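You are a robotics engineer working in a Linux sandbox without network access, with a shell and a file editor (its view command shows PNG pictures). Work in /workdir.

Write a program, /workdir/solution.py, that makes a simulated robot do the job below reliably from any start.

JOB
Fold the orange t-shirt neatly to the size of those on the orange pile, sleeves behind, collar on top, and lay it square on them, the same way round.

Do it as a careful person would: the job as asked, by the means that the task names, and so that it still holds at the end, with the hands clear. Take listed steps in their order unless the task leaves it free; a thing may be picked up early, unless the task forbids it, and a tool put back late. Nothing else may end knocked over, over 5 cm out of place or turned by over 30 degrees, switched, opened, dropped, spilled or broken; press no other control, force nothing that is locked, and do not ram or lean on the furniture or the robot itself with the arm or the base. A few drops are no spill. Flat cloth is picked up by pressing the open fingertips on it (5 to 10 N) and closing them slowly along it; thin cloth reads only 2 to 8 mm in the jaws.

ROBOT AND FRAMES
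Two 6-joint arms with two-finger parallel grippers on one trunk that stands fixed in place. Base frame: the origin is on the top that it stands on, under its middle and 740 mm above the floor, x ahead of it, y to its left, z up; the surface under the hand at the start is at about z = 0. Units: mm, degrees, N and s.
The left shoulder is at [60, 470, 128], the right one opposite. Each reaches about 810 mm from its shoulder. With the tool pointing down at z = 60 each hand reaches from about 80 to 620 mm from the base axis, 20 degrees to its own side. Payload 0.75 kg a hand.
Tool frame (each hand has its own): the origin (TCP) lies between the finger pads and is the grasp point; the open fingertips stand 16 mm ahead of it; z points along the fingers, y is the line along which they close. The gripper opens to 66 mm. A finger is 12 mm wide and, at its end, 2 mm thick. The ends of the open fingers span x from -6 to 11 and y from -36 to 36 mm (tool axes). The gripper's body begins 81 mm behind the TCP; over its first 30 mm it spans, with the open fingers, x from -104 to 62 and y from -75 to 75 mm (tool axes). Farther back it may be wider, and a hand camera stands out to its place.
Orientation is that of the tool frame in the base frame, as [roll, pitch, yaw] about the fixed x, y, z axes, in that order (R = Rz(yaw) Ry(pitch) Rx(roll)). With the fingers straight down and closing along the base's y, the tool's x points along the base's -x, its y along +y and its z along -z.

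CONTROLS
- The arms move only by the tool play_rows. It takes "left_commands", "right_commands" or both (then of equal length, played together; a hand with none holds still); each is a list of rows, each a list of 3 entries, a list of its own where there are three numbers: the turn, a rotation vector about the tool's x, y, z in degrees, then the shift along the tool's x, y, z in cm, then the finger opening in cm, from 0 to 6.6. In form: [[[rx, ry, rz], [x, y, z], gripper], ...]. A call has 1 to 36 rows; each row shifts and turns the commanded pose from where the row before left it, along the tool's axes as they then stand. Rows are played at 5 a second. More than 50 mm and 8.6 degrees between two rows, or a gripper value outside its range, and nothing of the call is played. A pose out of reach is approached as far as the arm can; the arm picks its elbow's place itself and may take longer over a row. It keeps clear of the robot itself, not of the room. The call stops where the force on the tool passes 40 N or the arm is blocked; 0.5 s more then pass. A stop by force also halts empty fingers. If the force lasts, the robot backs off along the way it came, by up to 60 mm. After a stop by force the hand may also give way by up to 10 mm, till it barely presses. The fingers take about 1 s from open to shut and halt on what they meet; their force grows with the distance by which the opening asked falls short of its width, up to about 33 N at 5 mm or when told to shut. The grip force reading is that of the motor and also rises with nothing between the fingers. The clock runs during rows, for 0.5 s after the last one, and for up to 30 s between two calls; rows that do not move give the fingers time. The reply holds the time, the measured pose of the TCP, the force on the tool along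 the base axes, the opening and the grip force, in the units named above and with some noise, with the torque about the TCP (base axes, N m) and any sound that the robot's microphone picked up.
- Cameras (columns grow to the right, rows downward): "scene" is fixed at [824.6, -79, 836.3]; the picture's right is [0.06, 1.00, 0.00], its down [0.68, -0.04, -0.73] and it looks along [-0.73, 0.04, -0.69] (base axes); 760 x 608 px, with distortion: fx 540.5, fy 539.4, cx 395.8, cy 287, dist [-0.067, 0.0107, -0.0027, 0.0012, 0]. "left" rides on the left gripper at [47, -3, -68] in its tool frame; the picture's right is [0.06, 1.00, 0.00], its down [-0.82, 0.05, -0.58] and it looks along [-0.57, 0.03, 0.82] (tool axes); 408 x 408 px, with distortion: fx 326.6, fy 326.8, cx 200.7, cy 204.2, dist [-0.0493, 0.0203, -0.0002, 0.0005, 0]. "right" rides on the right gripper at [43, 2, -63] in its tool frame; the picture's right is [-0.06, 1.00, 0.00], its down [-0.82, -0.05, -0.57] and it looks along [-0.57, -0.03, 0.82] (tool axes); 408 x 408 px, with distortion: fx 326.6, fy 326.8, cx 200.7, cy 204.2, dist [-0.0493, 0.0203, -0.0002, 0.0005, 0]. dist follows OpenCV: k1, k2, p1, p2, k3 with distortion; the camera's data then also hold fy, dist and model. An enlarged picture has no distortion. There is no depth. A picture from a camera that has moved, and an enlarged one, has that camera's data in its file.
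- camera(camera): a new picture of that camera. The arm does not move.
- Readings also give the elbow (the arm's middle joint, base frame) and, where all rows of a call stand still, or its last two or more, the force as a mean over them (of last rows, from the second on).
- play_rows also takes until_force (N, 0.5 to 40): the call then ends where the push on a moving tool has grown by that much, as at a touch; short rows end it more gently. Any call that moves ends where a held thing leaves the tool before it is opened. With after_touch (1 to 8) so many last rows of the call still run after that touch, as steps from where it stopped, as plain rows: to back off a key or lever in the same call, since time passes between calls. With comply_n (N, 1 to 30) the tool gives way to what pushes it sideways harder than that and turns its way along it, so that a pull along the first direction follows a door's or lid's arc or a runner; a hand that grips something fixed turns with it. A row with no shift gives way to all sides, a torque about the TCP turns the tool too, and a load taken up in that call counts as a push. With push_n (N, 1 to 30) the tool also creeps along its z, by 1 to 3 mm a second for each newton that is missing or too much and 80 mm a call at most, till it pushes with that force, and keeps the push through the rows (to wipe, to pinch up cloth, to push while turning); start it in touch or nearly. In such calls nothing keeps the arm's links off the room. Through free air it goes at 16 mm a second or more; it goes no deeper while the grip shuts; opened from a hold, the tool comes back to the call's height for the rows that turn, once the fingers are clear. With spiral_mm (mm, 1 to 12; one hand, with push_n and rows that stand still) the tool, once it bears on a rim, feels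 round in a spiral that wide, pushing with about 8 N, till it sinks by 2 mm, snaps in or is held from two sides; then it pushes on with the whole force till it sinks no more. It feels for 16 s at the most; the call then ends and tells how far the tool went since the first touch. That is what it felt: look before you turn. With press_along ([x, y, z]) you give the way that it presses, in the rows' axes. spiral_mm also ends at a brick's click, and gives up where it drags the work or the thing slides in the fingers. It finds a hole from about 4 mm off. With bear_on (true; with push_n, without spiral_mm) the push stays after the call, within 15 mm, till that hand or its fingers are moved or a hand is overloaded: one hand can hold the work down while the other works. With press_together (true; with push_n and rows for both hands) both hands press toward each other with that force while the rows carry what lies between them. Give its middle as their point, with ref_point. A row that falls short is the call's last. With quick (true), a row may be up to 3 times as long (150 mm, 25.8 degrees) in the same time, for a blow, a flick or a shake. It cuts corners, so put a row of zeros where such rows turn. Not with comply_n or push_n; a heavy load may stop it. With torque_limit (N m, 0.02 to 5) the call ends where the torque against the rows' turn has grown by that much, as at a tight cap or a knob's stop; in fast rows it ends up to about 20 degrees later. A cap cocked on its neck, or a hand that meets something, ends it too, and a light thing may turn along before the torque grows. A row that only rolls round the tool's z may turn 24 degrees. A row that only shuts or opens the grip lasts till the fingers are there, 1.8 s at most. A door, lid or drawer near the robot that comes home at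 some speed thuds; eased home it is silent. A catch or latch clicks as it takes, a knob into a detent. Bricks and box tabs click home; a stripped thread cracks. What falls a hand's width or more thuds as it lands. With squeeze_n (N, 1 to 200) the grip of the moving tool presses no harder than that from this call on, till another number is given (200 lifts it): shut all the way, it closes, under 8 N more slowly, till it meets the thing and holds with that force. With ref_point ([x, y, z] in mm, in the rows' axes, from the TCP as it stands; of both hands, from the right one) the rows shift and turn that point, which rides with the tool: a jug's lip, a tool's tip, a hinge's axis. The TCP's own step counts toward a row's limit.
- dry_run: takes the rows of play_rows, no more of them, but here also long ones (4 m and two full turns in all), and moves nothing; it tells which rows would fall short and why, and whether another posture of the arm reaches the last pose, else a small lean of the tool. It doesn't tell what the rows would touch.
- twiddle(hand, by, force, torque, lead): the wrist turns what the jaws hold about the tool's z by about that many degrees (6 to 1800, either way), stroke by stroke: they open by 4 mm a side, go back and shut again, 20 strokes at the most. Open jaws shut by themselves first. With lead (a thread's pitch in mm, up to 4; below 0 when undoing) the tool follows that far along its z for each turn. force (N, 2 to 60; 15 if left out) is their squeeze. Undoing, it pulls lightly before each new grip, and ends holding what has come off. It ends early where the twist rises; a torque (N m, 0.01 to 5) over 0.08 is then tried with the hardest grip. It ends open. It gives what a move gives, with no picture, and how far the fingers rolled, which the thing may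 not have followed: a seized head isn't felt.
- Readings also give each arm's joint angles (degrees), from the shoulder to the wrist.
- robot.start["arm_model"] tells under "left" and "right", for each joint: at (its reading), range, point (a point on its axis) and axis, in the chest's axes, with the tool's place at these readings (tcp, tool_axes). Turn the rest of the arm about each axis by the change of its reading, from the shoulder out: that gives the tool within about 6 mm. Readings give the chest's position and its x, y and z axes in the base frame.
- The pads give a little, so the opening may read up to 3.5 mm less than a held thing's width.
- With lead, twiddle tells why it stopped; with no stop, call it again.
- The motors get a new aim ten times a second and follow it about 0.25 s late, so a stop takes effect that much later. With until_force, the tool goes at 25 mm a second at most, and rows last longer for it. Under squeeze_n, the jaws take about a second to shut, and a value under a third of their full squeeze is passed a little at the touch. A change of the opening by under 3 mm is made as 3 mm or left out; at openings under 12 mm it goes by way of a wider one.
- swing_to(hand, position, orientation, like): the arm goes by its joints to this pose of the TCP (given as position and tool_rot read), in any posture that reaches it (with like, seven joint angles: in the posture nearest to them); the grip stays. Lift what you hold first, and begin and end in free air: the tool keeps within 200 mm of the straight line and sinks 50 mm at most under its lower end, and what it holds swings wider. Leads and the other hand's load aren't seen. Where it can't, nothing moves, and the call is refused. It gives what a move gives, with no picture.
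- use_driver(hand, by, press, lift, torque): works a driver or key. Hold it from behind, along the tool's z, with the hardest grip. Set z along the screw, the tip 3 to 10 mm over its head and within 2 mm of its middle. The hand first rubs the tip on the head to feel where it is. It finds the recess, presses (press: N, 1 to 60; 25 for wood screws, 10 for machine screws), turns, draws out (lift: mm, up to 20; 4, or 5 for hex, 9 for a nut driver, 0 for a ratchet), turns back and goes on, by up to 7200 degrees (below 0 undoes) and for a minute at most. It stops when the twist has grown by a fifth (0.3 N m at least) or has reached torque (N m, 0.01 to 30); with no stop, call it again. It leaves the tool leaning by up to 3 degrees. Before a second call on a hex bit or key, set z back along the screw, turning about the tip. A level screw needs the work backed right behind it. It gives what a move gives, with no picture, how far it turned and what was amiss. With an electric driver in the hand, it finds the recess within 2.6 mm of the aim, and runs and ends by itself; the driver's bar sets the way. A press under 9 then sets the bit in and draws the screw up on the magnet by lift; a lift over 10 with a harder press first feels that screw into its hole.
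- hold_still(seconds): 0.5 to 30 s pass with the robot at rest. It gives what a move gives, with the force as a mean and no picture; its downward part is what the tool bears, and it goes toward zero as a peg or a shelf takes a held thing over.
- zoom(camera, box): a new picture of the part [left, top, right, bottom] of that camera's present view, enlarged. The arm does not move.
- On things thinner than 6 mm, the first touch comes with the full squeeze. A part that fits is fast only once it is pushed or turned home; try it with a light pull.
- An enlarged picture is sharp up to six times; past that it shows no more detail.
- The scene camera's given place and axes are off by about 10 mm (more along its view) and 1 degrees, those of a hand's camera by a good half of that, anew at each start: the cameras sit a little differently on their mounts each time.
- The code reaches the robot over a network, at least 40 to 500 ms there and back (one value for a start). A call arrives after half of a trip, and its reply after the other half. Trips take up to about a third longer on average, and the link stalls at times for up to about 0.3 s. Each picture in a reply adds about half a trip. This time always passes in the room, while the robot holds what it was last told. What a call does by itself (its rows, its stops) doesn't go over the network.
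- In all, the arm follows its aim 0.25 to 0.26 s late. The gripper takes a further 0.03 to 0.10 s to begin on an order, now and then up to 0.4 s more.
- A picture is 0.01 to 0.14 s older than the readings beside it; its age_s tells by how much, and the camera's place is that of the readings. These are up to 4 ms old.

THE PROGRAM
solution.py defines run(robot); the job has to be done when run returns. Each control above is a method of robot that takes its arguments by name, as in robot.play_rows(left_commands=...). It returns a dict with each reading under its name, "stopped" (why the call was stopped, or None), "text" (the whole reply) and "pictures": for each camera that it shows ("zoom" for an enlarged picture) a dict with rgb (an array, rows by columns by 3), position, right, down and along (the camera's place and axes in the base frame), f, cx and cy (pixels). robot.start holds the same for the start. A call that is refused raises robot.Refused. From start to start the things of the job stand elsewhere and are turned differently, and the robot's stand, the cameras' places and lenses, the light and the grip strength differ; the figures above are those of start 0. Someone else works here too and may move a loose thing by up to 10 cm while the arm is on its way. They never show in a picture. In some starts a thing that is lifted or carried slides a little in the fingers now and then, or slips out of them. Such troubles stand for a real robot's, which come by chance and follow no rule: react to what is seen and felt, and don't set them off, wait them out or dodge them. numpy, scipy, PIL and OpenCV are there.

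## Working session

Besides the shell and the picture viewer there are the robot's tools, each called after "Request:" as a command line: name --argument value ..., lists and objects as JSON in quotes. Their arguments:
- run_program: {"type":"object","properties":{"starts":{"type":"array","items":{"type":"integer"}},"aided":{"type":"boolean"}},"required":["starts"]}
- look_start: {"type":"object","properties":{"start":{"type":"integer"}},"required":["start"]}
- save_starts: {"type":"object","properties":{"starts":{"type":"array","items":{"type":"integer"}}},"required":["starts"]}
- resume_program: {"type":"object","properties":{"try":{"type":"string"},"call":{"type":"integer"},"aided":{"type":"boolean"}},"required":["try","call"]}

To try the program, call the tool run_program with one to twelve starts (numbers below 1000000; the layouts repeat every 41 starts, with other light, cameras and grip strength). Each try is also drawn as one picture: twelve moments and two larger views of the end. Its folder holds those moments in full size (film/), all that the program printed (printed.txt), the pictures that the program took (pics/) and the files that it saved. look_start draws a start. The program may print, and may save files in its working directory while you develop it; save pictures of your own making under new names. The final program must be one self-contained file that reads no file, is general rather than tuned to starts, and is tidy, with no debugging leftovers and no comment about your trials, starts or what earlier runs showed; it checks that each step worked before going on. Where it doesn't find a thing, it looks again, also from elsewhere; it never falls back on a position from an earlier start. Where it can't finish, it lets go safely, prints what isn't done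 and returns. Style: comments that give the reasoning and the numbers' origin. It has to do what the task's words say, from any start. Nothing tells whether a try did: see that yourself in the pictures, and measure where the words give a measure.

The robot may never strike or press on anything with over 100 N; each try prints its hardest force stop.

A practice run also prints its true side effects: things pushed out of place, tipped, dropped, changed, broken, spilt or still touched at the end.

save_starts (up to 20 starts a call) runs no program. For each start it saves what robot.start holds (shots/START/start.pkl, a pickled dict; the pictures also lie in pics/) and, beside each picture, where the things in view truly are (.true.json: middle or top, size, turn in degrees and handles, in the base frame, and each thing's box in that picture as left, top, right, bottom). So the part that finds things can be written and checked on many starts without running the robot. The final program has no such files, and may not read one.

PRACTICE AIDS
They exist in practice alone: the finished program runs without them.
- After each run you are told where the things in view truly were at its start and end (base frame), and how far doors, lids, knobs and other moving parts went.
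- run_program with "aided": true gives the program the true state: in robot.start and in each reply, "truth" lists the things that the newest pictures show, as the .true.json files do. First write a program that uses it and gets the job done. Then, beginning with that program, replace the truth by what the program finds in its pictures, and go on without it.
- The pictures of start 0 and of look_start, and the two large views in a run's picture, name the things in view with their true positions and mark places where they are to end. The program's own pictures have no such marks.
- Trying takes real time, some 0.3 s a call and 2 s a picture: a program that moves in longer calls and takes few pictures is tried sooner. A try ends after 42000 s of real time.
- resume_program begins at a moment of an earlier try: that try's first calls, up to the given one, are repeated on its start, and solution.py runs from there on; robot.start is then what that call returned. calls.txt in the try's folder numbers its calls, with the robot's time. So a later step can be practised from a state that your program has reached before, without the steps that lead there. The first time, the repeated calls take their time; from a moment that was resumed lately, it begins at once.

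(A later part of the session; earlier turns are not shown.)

```bash
cd /workdir/dev; cat k.py
```

```text
from contextlib import suppress
from functools import cache, partial
from itertools import product

import cv2
import numpy as np
from scipy import ndimage
from scipy.optimize import least_squares
from scipy.sparse import csr_matrix
from scipy.sparse.csgraph import dijkstra
from scipy.spatial.transform import Rotation
import pickle, time  #D
_log = open('log.txt', 'a')  #D
np.set_printoptions(precision=1, suppress=True, linewidth=200)  #D
def log(*a): print(*a, file=_log, flush=True)  #D
def dump(name, x): pickle.dump(x, open(name + '.pkl', 'wb'))  #D

# ---------------------------------------------------------------------------
# The arms
# ---------------------------------------------------------------------------

HANDS = ('left', 'right')
SIDE = {'left': 1, 'right': -1}
SHOULDER = {hand: np.array([60.0, 470.0 * SIDE[hand], 128.0]) for hand in HANDS}
# Link lengths, the upper arm's kink and the joint ranges, as in arm_model.
UPPER_ARM, FOREARM, HAND, KINK = 305.9, 300.0, 199.7, 11.2
# The ranges are cut by the 5 degrees that a reading may be off. The elbow stays bent and
# the wrist on one side of straight, so that the arm never passes a singular posture.
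JOINT_MIN = np.array([-170.0, -99.0, 24.0, -160.0, 14.0, -169.0])
JOINT_MAX = np.array([170.0, 67.0, 172.0, 160.0, 121.0, 169.0])
FINGERTIP = np.array([2.5, 0.0, 16.0])  # middle of the fingers' ends, tool frame
FULLY_OPEN = 66.0
# Balls (x, y, z, radius; tool frame) round the finger rail, the motor, the camera,
# the wrist, the fingers and their tips.
HAND_BALLS = np.array([[0, 55, -100, 28], [0, -55, -100, 28], [-72, 0, -100, 36], [42, 0, -82, 28],
                       [0, 0, -120, 42], [0, 0, -195, 45], [0, 0, -40, 30], [0, 0, 4, 24]], float)
ARM_BALL = 36.0
BALL_RADII = np.r_[HAND_BALLS[:, 3], np.full(5, ARM_BALL)]
ARM_GAP = 20.0            # the robot refuses to bring the two arms' balls nearer than about 15 mm
POLE_RADIUS = 28.0        # the trunk, a pole on the base axis
POLE_FOOT_RADIUS = 50.0
POLE_HEAD = (540.0, 95.0)  # above this height its head stands out this far
ARM_FOOT_RADIUS = 120.0
TABLE_HALF_WIDTH = 540.0  # the table reaches at least as far as the arms' feet
WALL_GAP = 80.0           # a wall may stand this little beyond its end
# From and to which y the arms may move; it grows on the pile's side.
FREE_Y = np.array([-1, 1]) * (TABLE_HALF_WIDTH + WALL_GAP)
ROW_MM, ROW_DEGREES = 48.0, 8.3  # just under what play_rows allows for a row


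def turn(axis, degrees):
    """Rotation matrices about the x (0), y (1) or z (2) axis."""
    angle = np.radians(np.asarray(degrees, float))
    i, j = (axis + 1) % 3, (axis + 2) % 3
    matrix = np.zeros(angle.shape + (3, 3))
    matrix[..., axis, axis] = 1
    matrix[..., i, i] = matrix[..., j, j] = np.cos(angle)
    matrix[..., j, i] = np.sin(angle)
    matrix[..., i, j] = -np.sin(angle)
    return matrix


def unit(vector):
    return vector / np.linalg.norm(vector, axis=-1, keepdims=True)


def heading(vector):
    return np.degrees(np.arctan2(vector[1], vector[0]))


def toward(degrees):
    return np.array([np.cos(np.radians(degrees)), np.sin(np.radians(degrees))])


def left_of(vector):
    return np.array([-vector[1], vector[0]])


def wrap(degrees):
    return (degrees + 180) % 360 - 180


def directions_of(degrees):
    return np.moveaxis(toward(degrees), 0, -1)


def distance(a, b):
    return np.linalg.norm(np.asarray(a, float) - b, axis=-1)


def forward(hand, q):
    """Elbow, wrist, TCP and tool axes for joint angles q (..., 6)."""
    waist = turn(2, q[..., 0])
    elbow = SHOULDER[hand] + UPPER_ARM * (waist @ turn(1, q[..., 1] + KINK))[..., 2]
    forearm = waist @ turn(1, q[..., 1] + q[..., 2])
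    wrist = elbow + FOREARM * forearm[..., 2]
    axes = forearm @ turn(2, q[..., 3]) @ turn(1, q[..., 4]) @ turn(2, q[..., 5])
    return elbow, wrist, wrist + HAND * axes[..., 2], axes


def inverse(hand, tcp, axes):
    """Joint angles for tool poses; out of reach they show a straight elbow."""
    wrist = tcp - HAND * axes[..., 2] - SHOULDER[hand]
    span = np.clip(np.linalg.norm(wrist, axis=-1), 20, UPPER_ARM + FOREARM - 1e-6)
    waist = np.degrees(np.arctan2(wrist[..., 1], wrist[..., 0]))
    upper = np.degrees(np.arctan2(np.hypot(wrist[..., 0], wrist[..., 1]), wrist[..., 2])
                       - np.arccos((UPPER_ARM**2 + span**2 - FOREARM**2) / (2 * UPPER_ARM * span)))
    bend = np.degrees(np.arccos((span**2 - UPPER_ARM**2 - FOREARM**2) / (2 * UPPER_ARM * FOREARM)))
    rest = np.swapaxes(turn(2, waist) @ turn(1, upper + bend), -1, -2) @ axes
    wrist_angles = np.degrees([np.arctan2(rest[..., 1, 2], rest[..., 0, 2]),
                               np.arccos(np.clip(rest[..., 2, 2], -1, 1)),
                               np.arctan2(rest[..., 2, 1], -rest[..., 2, 0])])
    return np.stack([waist, upper - KINK, bend + KINK, *wrist_angles], -1)


def fingertip(hand, q):
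    _, _, tcp, axes = forward(hand, q)
    return tcp + axes @ FINGERTIP


def balls(hand, q):
    """Centres (..., ball, 3) of the balls that stand for the hand and the forearm."""
    elbow, wrist, tcp, axes = forward(hand, q)
    on_hand = tcp[..., None, :] + HAND_BALLS[:, :3] @ np.swapaxes(axes, -1, -2)
    on_arm = elbow[..., None, :] + np.linspace(0, 0.8, 5)[:, None] * (wrist - elbow)[..., None, :]
    return np.concatenate([on_hand, on_arm], -2)


def allowed(hand, q, leeway=0.0):
    """Within the joint ranges and clear of the pole, the arm's foot, the table and the walls."""
    centres = balls(hand, q)
    x, y, z = np.moveaxis(centres, -1, 0)
    # By height, how far from the pole's axis and from its own the robot keeps an arm, as dry_run tells.
    pole = np.where(z + BALL_RADII > POLE_HEAD[0], POLE_HEAD[1] + 12, np.interp(z, [40, 100, 220], [72, 56, 42]))
    foot = np.interp(z, [200, 260], [125, 90])
    off_foot = np.hypot(x - SHOULDER[hand][0], y - SHOULDER[hand][1]) > foot + BALL_RADII - leeway
    return (((q >= JOINT_MIN) & (q <= JOINT_MAX)).all(-1)
            & (np.hypot(x, y) > pole + BALL_RADII - leeway / 2).all(-1)
            & ((y - BALL_RADII > FREE_Y[0] - leeway) & (y + BALL_RADII < FREE_Y[1] + leeway)).all(-1)
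            & off_foot[..., :len(HAND_BALLS)].all(-1)
            & (z > BALL_RADII + 6)[..., :len(HAND_BALLS) - 2].all(-1))


def reaches(hand, tips, axes, bend):
    """For many poses of the fingertips at once: whether the arm gets there with its elbow bent this much."""
    q = inverse(hand, tips - axes @ FINGERTIP, axes)
    good = ((q >= JOINT_MIN) & (q <= JOINT_MAX)).all(-1) & (q[..., 2] > bend)
    good[good] = allowed(hand, q[good])
    return good


def arm_gap(postures):
    """The least gap between the two arms, over one or many postures of each."""
    gaps = distance(balls('left', postures['left'])[..., :, None, :], balls('right', postures['right'])[..., None, :, :])
    return (gaps - BALL_RADII[:, None] - BALL_RADII).min()


def tool_axes(yaw, lean=0.0, tilt=0.0):
    """Fingers down, closing across the heading yaw; lean swings them toward that heading
    (the fingertips stay level), tilt to its left."""
    return turn(2, yaw) @ turn(0, tilt) @ turn(1, -np.asarray(lean, float)) @ np.diag([-1.0, 1.0, -1.0])


def posture(hand, tip, yaw, level=False, lean=0.0, tilt=0.0):
    """Joint angles that put the fingertips at tip, as near to the given lean and tilt as the
    arm allows, or None. With level, the tilt is kept exactly."""
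    axes = tool_axes(yaw, lean, tilt)
    q = inverse(hand, tip - axes @ FINGERTIP, axes)
    if q[2] > 42 and allowed(hand, q):
        return q
    leans, tilts = np.meshgrid(np.arange(-55.0, 56, 5) if level else np.arange(-80.0, 81, 5),
                               [0.0] if level else np.arange(-70.0, 71, 7))
    leans, tilts = leans.ravel(), tilts.ravel()
    axes = tool_axes(yaw, leans, tilt + tilts)
    q = inverse(hand, tip - axes @ FINGERTIP, axes)
    # A nearly straight elbow follows poorly, so some lean is the smaller evil.
    cost = (leans - lean)**2 + 2 * tilts**2 + 2 * np.maximum(42 - q[:, 2], 0)**2
    within = np.nonzero(((q >= JOINT_MIN) & (q <= JOINT_MAX)).all(1))[0]
    good = within[allowed(hand, q[within])]
    return q[good[np.argmin(cost[good])]] if len(good) else None


def shifted(hand, q, shift):
    """The posture with the hand shifted, but not turned."""
    _, _, tcp, axes = forward(hand, q)
    return inverse(hand, tcp + shift, axes)


def between(q_from, q_to, count=12):
    return q_from + np.linspace(0, 1, count + 1)[1:, None] * (q_to - q_from)


class Blocked(Exception):
    """A move was stopped or fell short."""


class Arms:
    """Moves the arms by true joint angles: the readings plus the offsets from calibration."""

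    def __init__(self, robot):
        self.robot = robot
        self.reply = robot.start
        self.offset = {hand: np.zeros(6) for hand in HANDS}
        self.commanded = {hand: self.read_pose(hand) for hand in HANDS}
        self.opening = {hand: min(FULLY_OPEN, robot.start[hand + '_width']) for hand in HANDS}
        self.holding = set()
        self.park = {hand: posture(hand, np.array([300.0, 420.0 * SIDE[hand], 270.0]), 0.0) for hand in HANDS}

    def read_pose(self, hand):
        return (np.array(self.reply[hand + '_position'], float),
                Rotation.from_euler('xyz', self.reply[hand + '_tool_rot'], degrees=True).as_matrix())

    def read_joints(self, hand):
        # The pose is read more finely than the joint angles are.
        return inverse(hand, *self.read_pose(hand))

    def joints(self, hand):
        return self.read_joints(hand) + self.offset[hand]

    def aim(self, hand):
        return inverse(hand, *self.commanded[hand]) + self.offset[hand]

    def tip(self, hand):
        return fingertip(hand, self.joints(hand))

    def width(self, hand):
        return self.reply[hand + '_width']

    def play(self, steps):
        """steps: a list of (aims, opening, pace). aims gives some hands joint angles, opening
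        is in mm for these hands (None keeps it) and pace is the longest shift of a row."""
        hands = [hand for hand in HANDS if any(hand in aims for aims, _, _ in steps)]
        now = {hand: self.aim(hand) for hand in hands}
        poses = {hand: [self.commanded[hand]] for hand in hands}
        openings = {hand: [] for hand in hands}
        for aims, opening, pace in steps:
            goal = {**now, **aims}
            count = 1
            while True:
                ahead = {hand: forward(hand, between(now[hand], goal[hand], count) - self.offset[hand])[2:] for hand in hands}
                excess = max(self._excess(*ahead[hand], *poses[hand][-1], min(pace, ROW_MM)) for hand in hands)
                if excess <= 1:
                    break
                if count > 200:
                    raise Blocked('the arm is not where its joints say')
                count = int(np.ceil(count * excess))
            for hand in hands:
                if opening is not None and hand in aims:
                    self.opening[hand] = opening
                poses[hand] += zip(*ahead[hand])
                openings[hand] += [self.opening[hand]] * count
            now = goal
        total = len(openings[hands[0]])
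        for first in range(0, total, 36):
            last = min(first + 36, total)
            rows = {hand + '_commands': [self._row(poses[hand][i], poses[hand][i + 1], openings[hand][i])
                                         for i in range(first, last)] for hand in hands}
            t0, c0 = time.time(), self.reply['clock']  #D
            try:
                self.reply = self.robot.play_rows(**rows)
            except self.robot.Refused as refusal:
                raise Blocked(str(refusal)) from refusal
            trouble = self.reply['stopped'] or next((key for key in self.reply if 'out of reach' in key), None)
            for hand in hands:
                self.commanded[hand] = self.read_pose(hand) if trouble else poses[hand][last]
            log('  play t=%.1f rows %d sim %.1f real %.0f' % (self.reply['clock'], last - first, self.reply['clock'] - c0, time.time() - t0), *['%s tip %s err %s F %s w %.1f/%.0f' % (h[0], self.tip(h), self.read_pose(h)[0] - poses[h][last][0], np.array(self.reply[h + '_force']), self.width(h), self.reply[h + '_finger_force']) for h in hands])  #D
            if trouble:
                log('TROUBLE', trouble, self.reply.get(trouble))  #D
                raise Blocked(trouble)

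    @staticmethod
    def _excess(tcp, axes, tcp_before, axes_before, mm):
        """How many times as long as allowed the longest of the rows through these poses is."""
        shifts = distance(tcp, np.vstack([tcp_before, tcp[:-1]]))
        turns = Rotation.from_matrix(np.swapaxes(np.vstack([axes_before[None], axes[:-1]]), 1, 2) @ axes).magnitude()
        return max(shifts.max() / mm, np.degrees(turns.max()) / ROW_DEGREES)

    @staticmethod
    def _row(before, after, opening):
        turned = Rotation.from_matrix(before[1].T @ after[1]).as_rotvec(degrees=True)
        shift = before[1].T @ (after[0] - before[0])
        return [turned.tolist(), (shift / 10).tolist(), float(opening) / 10]

    def keeps_apart(self, postures):
        """Whether these postures keep the arms clear of each other, or at least no nearer than now."""
        now = {hand: self.aim(hand) for hand in HANDS}
        return arm_gap({**now, **postures}) > min(ARM_GAP, arm_gap(now) - 2)

    def route(self, hand, goal, floor=130.0):
        """Postures that lead the empty hand to goal, high over the table, or None."""
        start = self.aim(hand)
        ends = fingertip(hand, np.array([start, goal]))
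        raised = [np.r_[q[0], -12, 75, q[3:]] for q in (start, goal)]
        lifted_first = start - [0, 10, 0, 0, 0, 0]
        for stops in ([goal], [lifted_first, goal], [raised[1], goal], [*raised, goal], [self.park[hand], goal],
                      [raised[0], self.park[hand], raised[1], goal]):
            path = np.vstack([between(a, b) for a, b in zip([start] + stops, stops)])[1:]
            tips = fingertip(hand, path)
            # From a low end the fingertips climb to the floor at 1 in 3 or steeper.
            lowest = np.minimum((ends[:, 2] + distance(tips[:, None, :2], ends[:, :2]) / 3).min(1) - 12, floor)
            if allowed(hand, path, leeway=12).all() and self.keeps_apart({hand: path}) and (tips[:, 2] > lowest).all():
                return stops
        return None

    def travel(self, hand, goal, opening=FULLY_OPEN):
        stops = self.route(hand, goal)
        if stops is None:
            return False
        if np.abs(goal - self.aim(hand)).max() > 0.5 or opening != self.opening[hand]:
            self.play([({hand: q}, opening, ROW_MM) for q in stops])
        return True

    def go_park(self, *hands):
        """Parks these hands, or both. Whichever has a free way goes first; where none has, each
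        goes as far as the robot lets it."""
        waiting = list(hands or HANDS)
        for free_way in (True, True, False, True, True, False):
            for hand in list(waiting):
                with suppress(Blocked):
                    if not free_way:
                        self.play([({hand: self.aim(hand) - [0, 10, 0, 0, 0, 0]}, FULLY_OPEN, ROW_MM),
                                   ({hand: self.park[hand]}, FULLY_OPEN, ROW_MM)])
                    if self.travel(hand, self.park[hand]):
                        waiting.remove(hand)
```

```bash
cd /workdir/dev; cat s.py p.py y.py
```

```text
# ---------------------------------------------------------------------------
# How the shirt lies
# ---------------------------------------------------------------------------

# Half of the flat shirt's outline, measured on a map: x from the hem to the collar, y across.
HEM, ARMPIT, CUFF_LOW, CUFF_TOP, SHOULDER_SEAM, NECK_SIDE, NECK = HALF_OUTLINE = np.array(
    [[0, 157], [252, 159], [248, 200], [332, 246], [390, 140], [432, 53], [418, 0]], float)
PATTERN = np.vstack([HALF_OUTLINE, HALF_OUTLINE[-2::-1] * (1, -1)])
PATTERN_DISTANCE = signed_distance(polygon_mask(PATTERN))
PATTERN_MIDDLE = middle_of(PATTERN_DISTANCE < 0)


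def mirrored(point, side):
    return point * np.array([1, side])


class Lie:
    """The pattern on the table; what would lie beyond a straight fold is turned over it."""

    def __init__(self, x, y, angle, fold_angle=0.0, fold_at=5000.0):
        self.origin, self.angle = np.array([x, y]), angle
        self.up = toward(angle)
        self.axes = np.array([self.up, left_of(self.up)])
        self.normal, self.fold_at = toward(fold_angle), fold_at
        self.match = 0.0

    def on_pattern(self, points):
        return (points - self.origin) @ self.axes.T + PATTERN_MIDDLE

    def unfolded(self, pattern_points):
        return (pattern_points - PATTERN_MIDDLE) @ self.axes + self.origin

    def beyond(self, points):
        return (points - self.origin) @ self.normal - self.fold_at

    def turned_over(self, points):
        return points - 2 * self.beyond(points)[..., None] * self.normal

    def on_table(self, pattern_points):
        points = self.unfolded(pattern_points)
        return np.where(self.beyond(points)[..., None] > 0, self.turned_over(points), points)

    def layer_distances(self, points):
        return [map_value(PATTERN_DISTANCE, self.on_pattern(at)) for at in (points, self.turned_over(points))]

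    def outline_distance(self, points):
        return np.maximum(np.minimum(*self.layer_distances(points)), self.beyond(points))

    def is_free(self, pattern_point):
        """Whether this corner has no other layer over or under it, or lies at the fold's end."""
        point = self.on_table(pattern_point[None])
        return max(self.layer_distances(point))[0] > 12 or abs(self.beyond(point)[0]) < 35


def fit_lie(mask, guesses):
    """The Lie that matches the mask best, refined from each of the guesses of its numbers."""
    near = grown(mask, 70)[::4, ::4]
    points, seen = GRID[::4, ::4][near].astype(float), signed_distance(mask)[::4, ::4][near]
    lies = []
    for numbers in guesses:
        for band in (25, 8):
            numbers = least_squares(lambda n: np.tanh(Lie(*n).outline_distance(points) / band) - np.tanh(seen / band),
                                    numbers, x_scale='jac', max_nfev=12, diff_step=None).x
        lie = Lie(*numbers)
        covered = lie.outline_distance(points) < 0
        lie.match = (covered & (seen < 0)).sum() / (covered | (seen < 0)).sum()
        lies.append(lie)
    return max(lies, key=lambda lie: lie.match)


def flat_lie(mask):
    return fit_lie(mask, [[*middle_of(mask), angle] for angle in range(0, 360, 45)])


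class Folds:
    """The shapes of the pattern folded once in every way, to compare a mask with."""

    def __init__(self):
        # Points behind a fold that runs along the y axis, with the shape's middle at y = 0.
        self.points = plane_grid((-495, 0), (-330, 331), 10).reshape(-1, 2).astype(float)
        self.numbers, shapes = [], []
        for angle in range(0, 360, 6):
            reach = ((PATTERN - PATTERN_MIDDLE) @ toward(-angle)).max()
            for depth in np.arange(0, reach + 12, 12):
                covered = Lie(-depth, 0, angle, 0, depth).outline_distance(self.points) < 0
                shift = -self.points[covered, 1].mean()
                self.numbers.append((depth, shift, angle))
                shapes.append(Lie(-depth, shift, angle, 0, depth).outline_distance(self.points) < 0)
        self.shapes = np.array(shapes, np.float32)

    def lie(self, mask):
        """A fold shows as a long edge of the mask's hull."""
        hull = cv2.approxPolyDP(cv2.convexHull(outline(mask).astype(np.float32)), 14, True)[:, 0].astype(float)
        edges = sorted(zip(hull, np.roll(hull, -1, 0)), key=lambda edge: -distance(*edge))[:4]
        middle, guesses = middle_of(mask), []
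        for a, b in edges:
            normal = left_of(unit(b - a))
            normal *= np.sign((a - middle) @ normal)
            axes = np.array([normal, left_of(normal)])
            foot = middle + normal * np.percentile((outline(mask) - middle) @ normal, 90)
            seen = (map_value(mask, foot + self.points @ axes) > 0.5).astype(np.float32)
            common = self.shapes @ seen
            matches = common / (self.shapes.sum(1) + seen.sum() - common)
            for n in np.argsort(-matches)[:2]:
                depth, shift, angle = self.numbers[n]
                guesses.append((matches[n], [*(foot + np.array([-depth, shift]) @ axes),
                                             angle + heading(normal), heading(normal), depth]))
        return fit_lie(mask, [numbers for _, numbers in sorted(guesses, key=lambda guess: -guess[0])[:4]])


# ---------------------------------------------------------------------------
# The pile
# ---------------------------------------------------------------------------

SMALLEST_GARMENT = 12000.0  # mm^2 of table that even a tight heap covers


def pieces(mask, neck=0):
    """The mask's garments, largest first, holes filled and parted where thinner than twice neck."""
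    mask = ndimage.binary_fill_holes(mask)
    cores, count = ndimage.label(grown(mask, -neck) if neck else mask)
    nearest = ndimage.distance_transform_edt(cores == 0, return_distances=False, return_indices=True)
    owner = cores[tuple(nearest)] * mask
    found = []
    for number in np.nonzero(np.bincount(owner.ravel())[1:] * CELL**2 > SMALLEST_GARMENT)[0] + 1:
        found.append(largest(owner == number))
    return sorted(found, key=area, reverse=True)


def middle_of(mask):
    return GRID[mask].mean(0).astype(float)


def largest(mask):
    parts, _ = ndimage.label(mask)
    return parts == 1 + np.argmax(np.bincount(parts.ravel(), minlength=2)[1:])


def closed(mask):
    """The mask without the notch that the print cuts into it where it runs over a fold."""
    return ndimage.binary_fill_holes(grown(grown(mask, 40), -40))


def print_marks(table, mask):
    """The light and the dark part of the print on a garment."""
    inner = grown(mask, -6) & table.known & ~table.orange
    red, blue = table.colour[..., 0], table.colour[..., 2]
    cloth_red = np.median(red[mask & table.orange])
    return [largest(grown(grown(inner & part, -2), 2)) for part in (blue > 0.7 * cloth_red, red < 0.7 * cloth_red)]


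def print_place(table, mask):
    """The print's middle and its direction, from the light part to the dark one, or None."""
    light, dark = print_marks(table, mask)
    if area(light) < 400 or area(dark) < 100:
        return None
    return (middle_of(light) + middle_of(dark)) / 2, unit(middle_of(dark) - middle_of(light))


class Stack:
    """A folded shirt or a pile of them: a box with its collar toward up."""

    def __init__(self, centre, up, width, length, top):
        self.centre, self.up, self.width, self.length, self.top = centre, up, width, length, top

    @classmethod
    def around(cls, mask, up, top):
        """The box round a mask, squared to its long sides, which run roughly along up."""
        points = outline(mask)
        for _ in range(2):
            along, across = ((points - middle_of(mask)) @ np.array([up, left_of(up)]).T).T
            middle = np.abs(along) < 0.33 * np.ptp(along)
            slopes = [np.polyfit(along[middle & side], across[middle & side], 1)[0] for side in (across > 0, across < 0)]
            up = unit(up + np.mean(slopes) * left_of(up))
        axes = np.array([up, left_of(up)])
        local = points @ axes.T
        low, high = np.percentile(local, [1, 99], axis=0)
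        sides = local[np.abs(local[:, 0] - (low + high)[0] / 2) < 0.38 * (high - low)[0], 1]
        low[1], high[1] = (np.median(sides[beyond]) for beyond in (sides < sides.mean(), sides > sides.mean()))
        return cls((low + high) / 2 @ axes, up, (high - low)[1], (high - low)[0], top)

    def point(self, local):
        return self.centre + local @ np.array([self.up, left_of(self.up)])

    def local(self, points):
        return (points - self.centre) @ np.array([self.up, left_of(self.up)]).T

    def corners(self, margin=0.0):
        reach = np.array([self.up * (self.length / 2 + margin), left_of(self.up) * (self.width / 2 + margin)])
        return self.centre + np.array([[1, 1], [1, -1], [-1, -1], [-1, 1]]) @ reach

    def rim(self):
        """Points all round it, in its own axes."""
        steps = np.array([step for step in product(np.linspace(-1, 1, 5), repeat=2) if 1 in np.abs(step)])
        return steps * (self.length / 2, self.width / 2)

    def gaps(self, poses, box):
        """How far it would be from another box, at each of many poses: the widest gap along a side's normal."""
        cos, sin = np.abs(toward(poses[..., 2] - box.pose[2]))
        offsets = poses[..., :2] - box.centre
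        gaps = []
        for angle, one, another in ((poses[..., 2], self, box), (box.pose[2], box, self)):
            along, across = (np.abs((offsets * directions_of(angle + quarter)).sum(-1)) for quarter in (0, 90))
            gaps += [along - (one.length + cos * another.length + sin * another.width) / 2,
                     across - (one.width + sin * another.length + cos * another.width) / 2]
        return np.max(gaps, 0)

    def box(self, margin):
        return np.vstack([lifted(self.corners(margin), z) for z in (0.0, self.top)])

    @property
    def pose(self):
        return np.r_[self.centre, heading(self.up)]

    def at(self, pose):
        return Stack(pose[:2], toward(pose[2]), self.width, self.length, self.top)


def hull_of(points):
    return polygon_mask(cv2.convexHull(np.float32(points))[:, 0])


def box_round(mask, top=75.0):
    """The smallest box round a garment, as high as a heap; None if there is no mask."""
    if mask is None:
        return None
    centre, (length, width), angle = cv2.minAreaRect(outline(mask).astype(np.float32))
    return Stack(np.array(centre), toward(angle), width, length, top)


def squareness(mask):
    return area(mask) / np.prod(cv2.minAreaRect(outline(mask).astype(np.float32))[1])


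def printed_stack(table, mask):
    """The folded shirt that mask shows, or None. The print's dark part lies nearer to the collar."""
    found = print_place(table, mask)
    return Stack.around(mask, found[1], table.z) if found and squareness(mask) > 0.8 else None


def sticking_out(stack, mask):
    return (np.abs(stack.local(outline(mask))) - (stack.length / 2, stack.width / 2)).max()


def find_pile(table):
    """The pile and the other garments on a map."""
    garments = sorted(pieces(table.orange, neck=35), key=squareness, reverse=True)
    for number, mask in enumerate(garments):
        if pile := printed_stack(table, mask):
            return pile, garments[:number] + garments[number + 1:]
    return None, garments


# ---------------------------------------------------------------------------
# Looking
# ---------------------------------------------------------------------------

class Outlooks:
    """Many postures in which a hand's camera looks down at the table."""

    def __init__(self, hand, arms, picture):
        tcp, axes = arms.read_pose(hand)
        view = View(picture, hand, {})
        mount, mount_axes = (view.position - tcp) @ axes, axes.T @ view.axes
        x, y, z, bearing, slant, roll = np.random.default_rng(0).uniform(
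            (40, -200, 270, 0, 0, 0), (680, 480, 600, 360, 42, 360), (24000, 6)).T
        places = np.c_[x, SIDE[hand] * y, z]
        camera_axes = turn(2, bearing) @ turn(1, 180 - slant) @ turn(2, roll)
        tool = camera_axes @ mount_axes.T
        q = inverse(hand, places - tool @ mount, tool)
        good = np.nonzero((q[:, 2] > 34) & (q[:, 4] > 22) & (np.abs(q[:, 3]) < 85) & (np.abs(q[:, 5]) < 150))[0]
        good = good[allowed(hand, q[good]) & (fingertip(hand, q[good])[:, 2] > 180)]
        self.joints, self.places, self.axes = q[good], places[good], camera_axes[good]

    def quality(self, points):
        """How well each posture shows each point: 0 where hidden, up to 1 from straight above."""
        rays = points - self.places[:, None]
        x, y, depth = np.moveaxis(rays @ self.axes, -1, 0)
        x, y = x / np.maximum(depth, 1), y / np.maximum(depth, 1)
        # The picture spans 0.62 focal lengths to each side; the rest is left for the pose's errors.
        shown = (np.maximum(np.abs(x), np.abs(y)) < 0.56) & ~behind_fingers(1.15 * x, y + 0.04)
        return shown * (-unit(rays)[..., 2])**2


class Eyes:
    def __init__(self, robot, arms):
        self.robot, self.arms = robot, arms
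        self.errors = {camera: np.zeros(12) for camera in CAMERAS}
        self.outlooks = {hand: Outlooks(hand, arms, robot.start['pictures'][hand]) for hand in HANDS}

    def take(self, camera):
        readings = {hand: self.arms.read_joints(hand) for hand in HANDS}
        return View(self.robot.camera(camera=camera)['pictures'][camera], camera, readings).correct(self.errors)

    def take_from(self, hand, q):
        """A picture from this posture, or None if the arm cannot get there."""
        if self.arms.route(hand, q) is None:
            self.arms.go_park(other(hand))
        with suppress(Blocked):
            if self.arms.travel(hand, q):
                # The picture is up to 0.14 s older than the camera's place, so the arm has to be at rest.
                self.arms.play([({hand: q}, None, ROW_MM)])
                return self.take(hand)
        return None

    def ranked_outlooks(self, points):
        """(score, hand, posture), best first; a short way there counts a little."""
        points = points[::1 + len(points) // 120]
        found = []
        for hand in HANDS:
            outlooks = self.outlooks[hand]
            shown = outlooks.quality(points).mean(1)
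            scores = shown * (1 - np.abs(outlooks.joints - self.arms.aim(hand)).max(1) / 1500)
            found += [(scores[i], hand, outlooks.joints[i]) for i in np.argsort(-scores)[:6] if shown[i] > 0]
        return sorted(found, key=lambda entry: -entry[0])

    def view_of(self, points):
        """A new picture that shows as much of these points as one picture can, or None."""
        for _, hand, q in self.ranked_outlooks(points):
            if view := self.take_from(hand, q):
                return view
        return None

    def fill(self, table, wanted, most):
        """Adds views to the map until the cells that wanted(table) asks for are seen well."""
        for _ in range(most):
            missing = grown(wanted(table) & ~table.well_seen, -4)
            if area(missing) < 200:
                break
            view = self.view_of(lifted(GRID[missing], table.z))
            if view is None:
                break
            table.add(view)
            if area(missing & table.well_seen) < 0.1 * area(missing):
                break
        return table

    def varied_views(self, hand, centres, count, seed):
        """Views of the cloth from postures as unlike each other as can be, which tells the errors apart."""
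        outlooks = self.outlooks[hand]
        ring = np.array([70 * toward(angle) for angle in range(0, 360, 45)])
        shown = [(outlooks.quality(lifted(centre + ring, FEATURE_Z)) > 0.45).all(1)
                 & (distance(outlooks.places, lifted(centre, FEATURE_Z)) < 520) for centre in centres]
        candidates = outlooks.joints[np.any(shown, 0)]
        if not len(candidates):
            return []
        scaled = candidates / (candidates.std(0) + 5)
        chosen = [seed % len(candidates)]
        while len(chosen) < count:
            chosen.append(int(np.argmax(distance(scaled[:, None], scaled[chosen]).min(1))))
        views = []
        while chosen:
            nearest = min(chosen, key=lambda i: np.abs(candidates[i] - self.arms.aim(hand)).max())
            chosen.remove(nearest)
            views.append(self.take_from(hand, candidates[nearest]))
        self.arms.go_park(hand)
        return [view for view in views if view]


def other(hand):
    return HANDS[hand == 'left']
```

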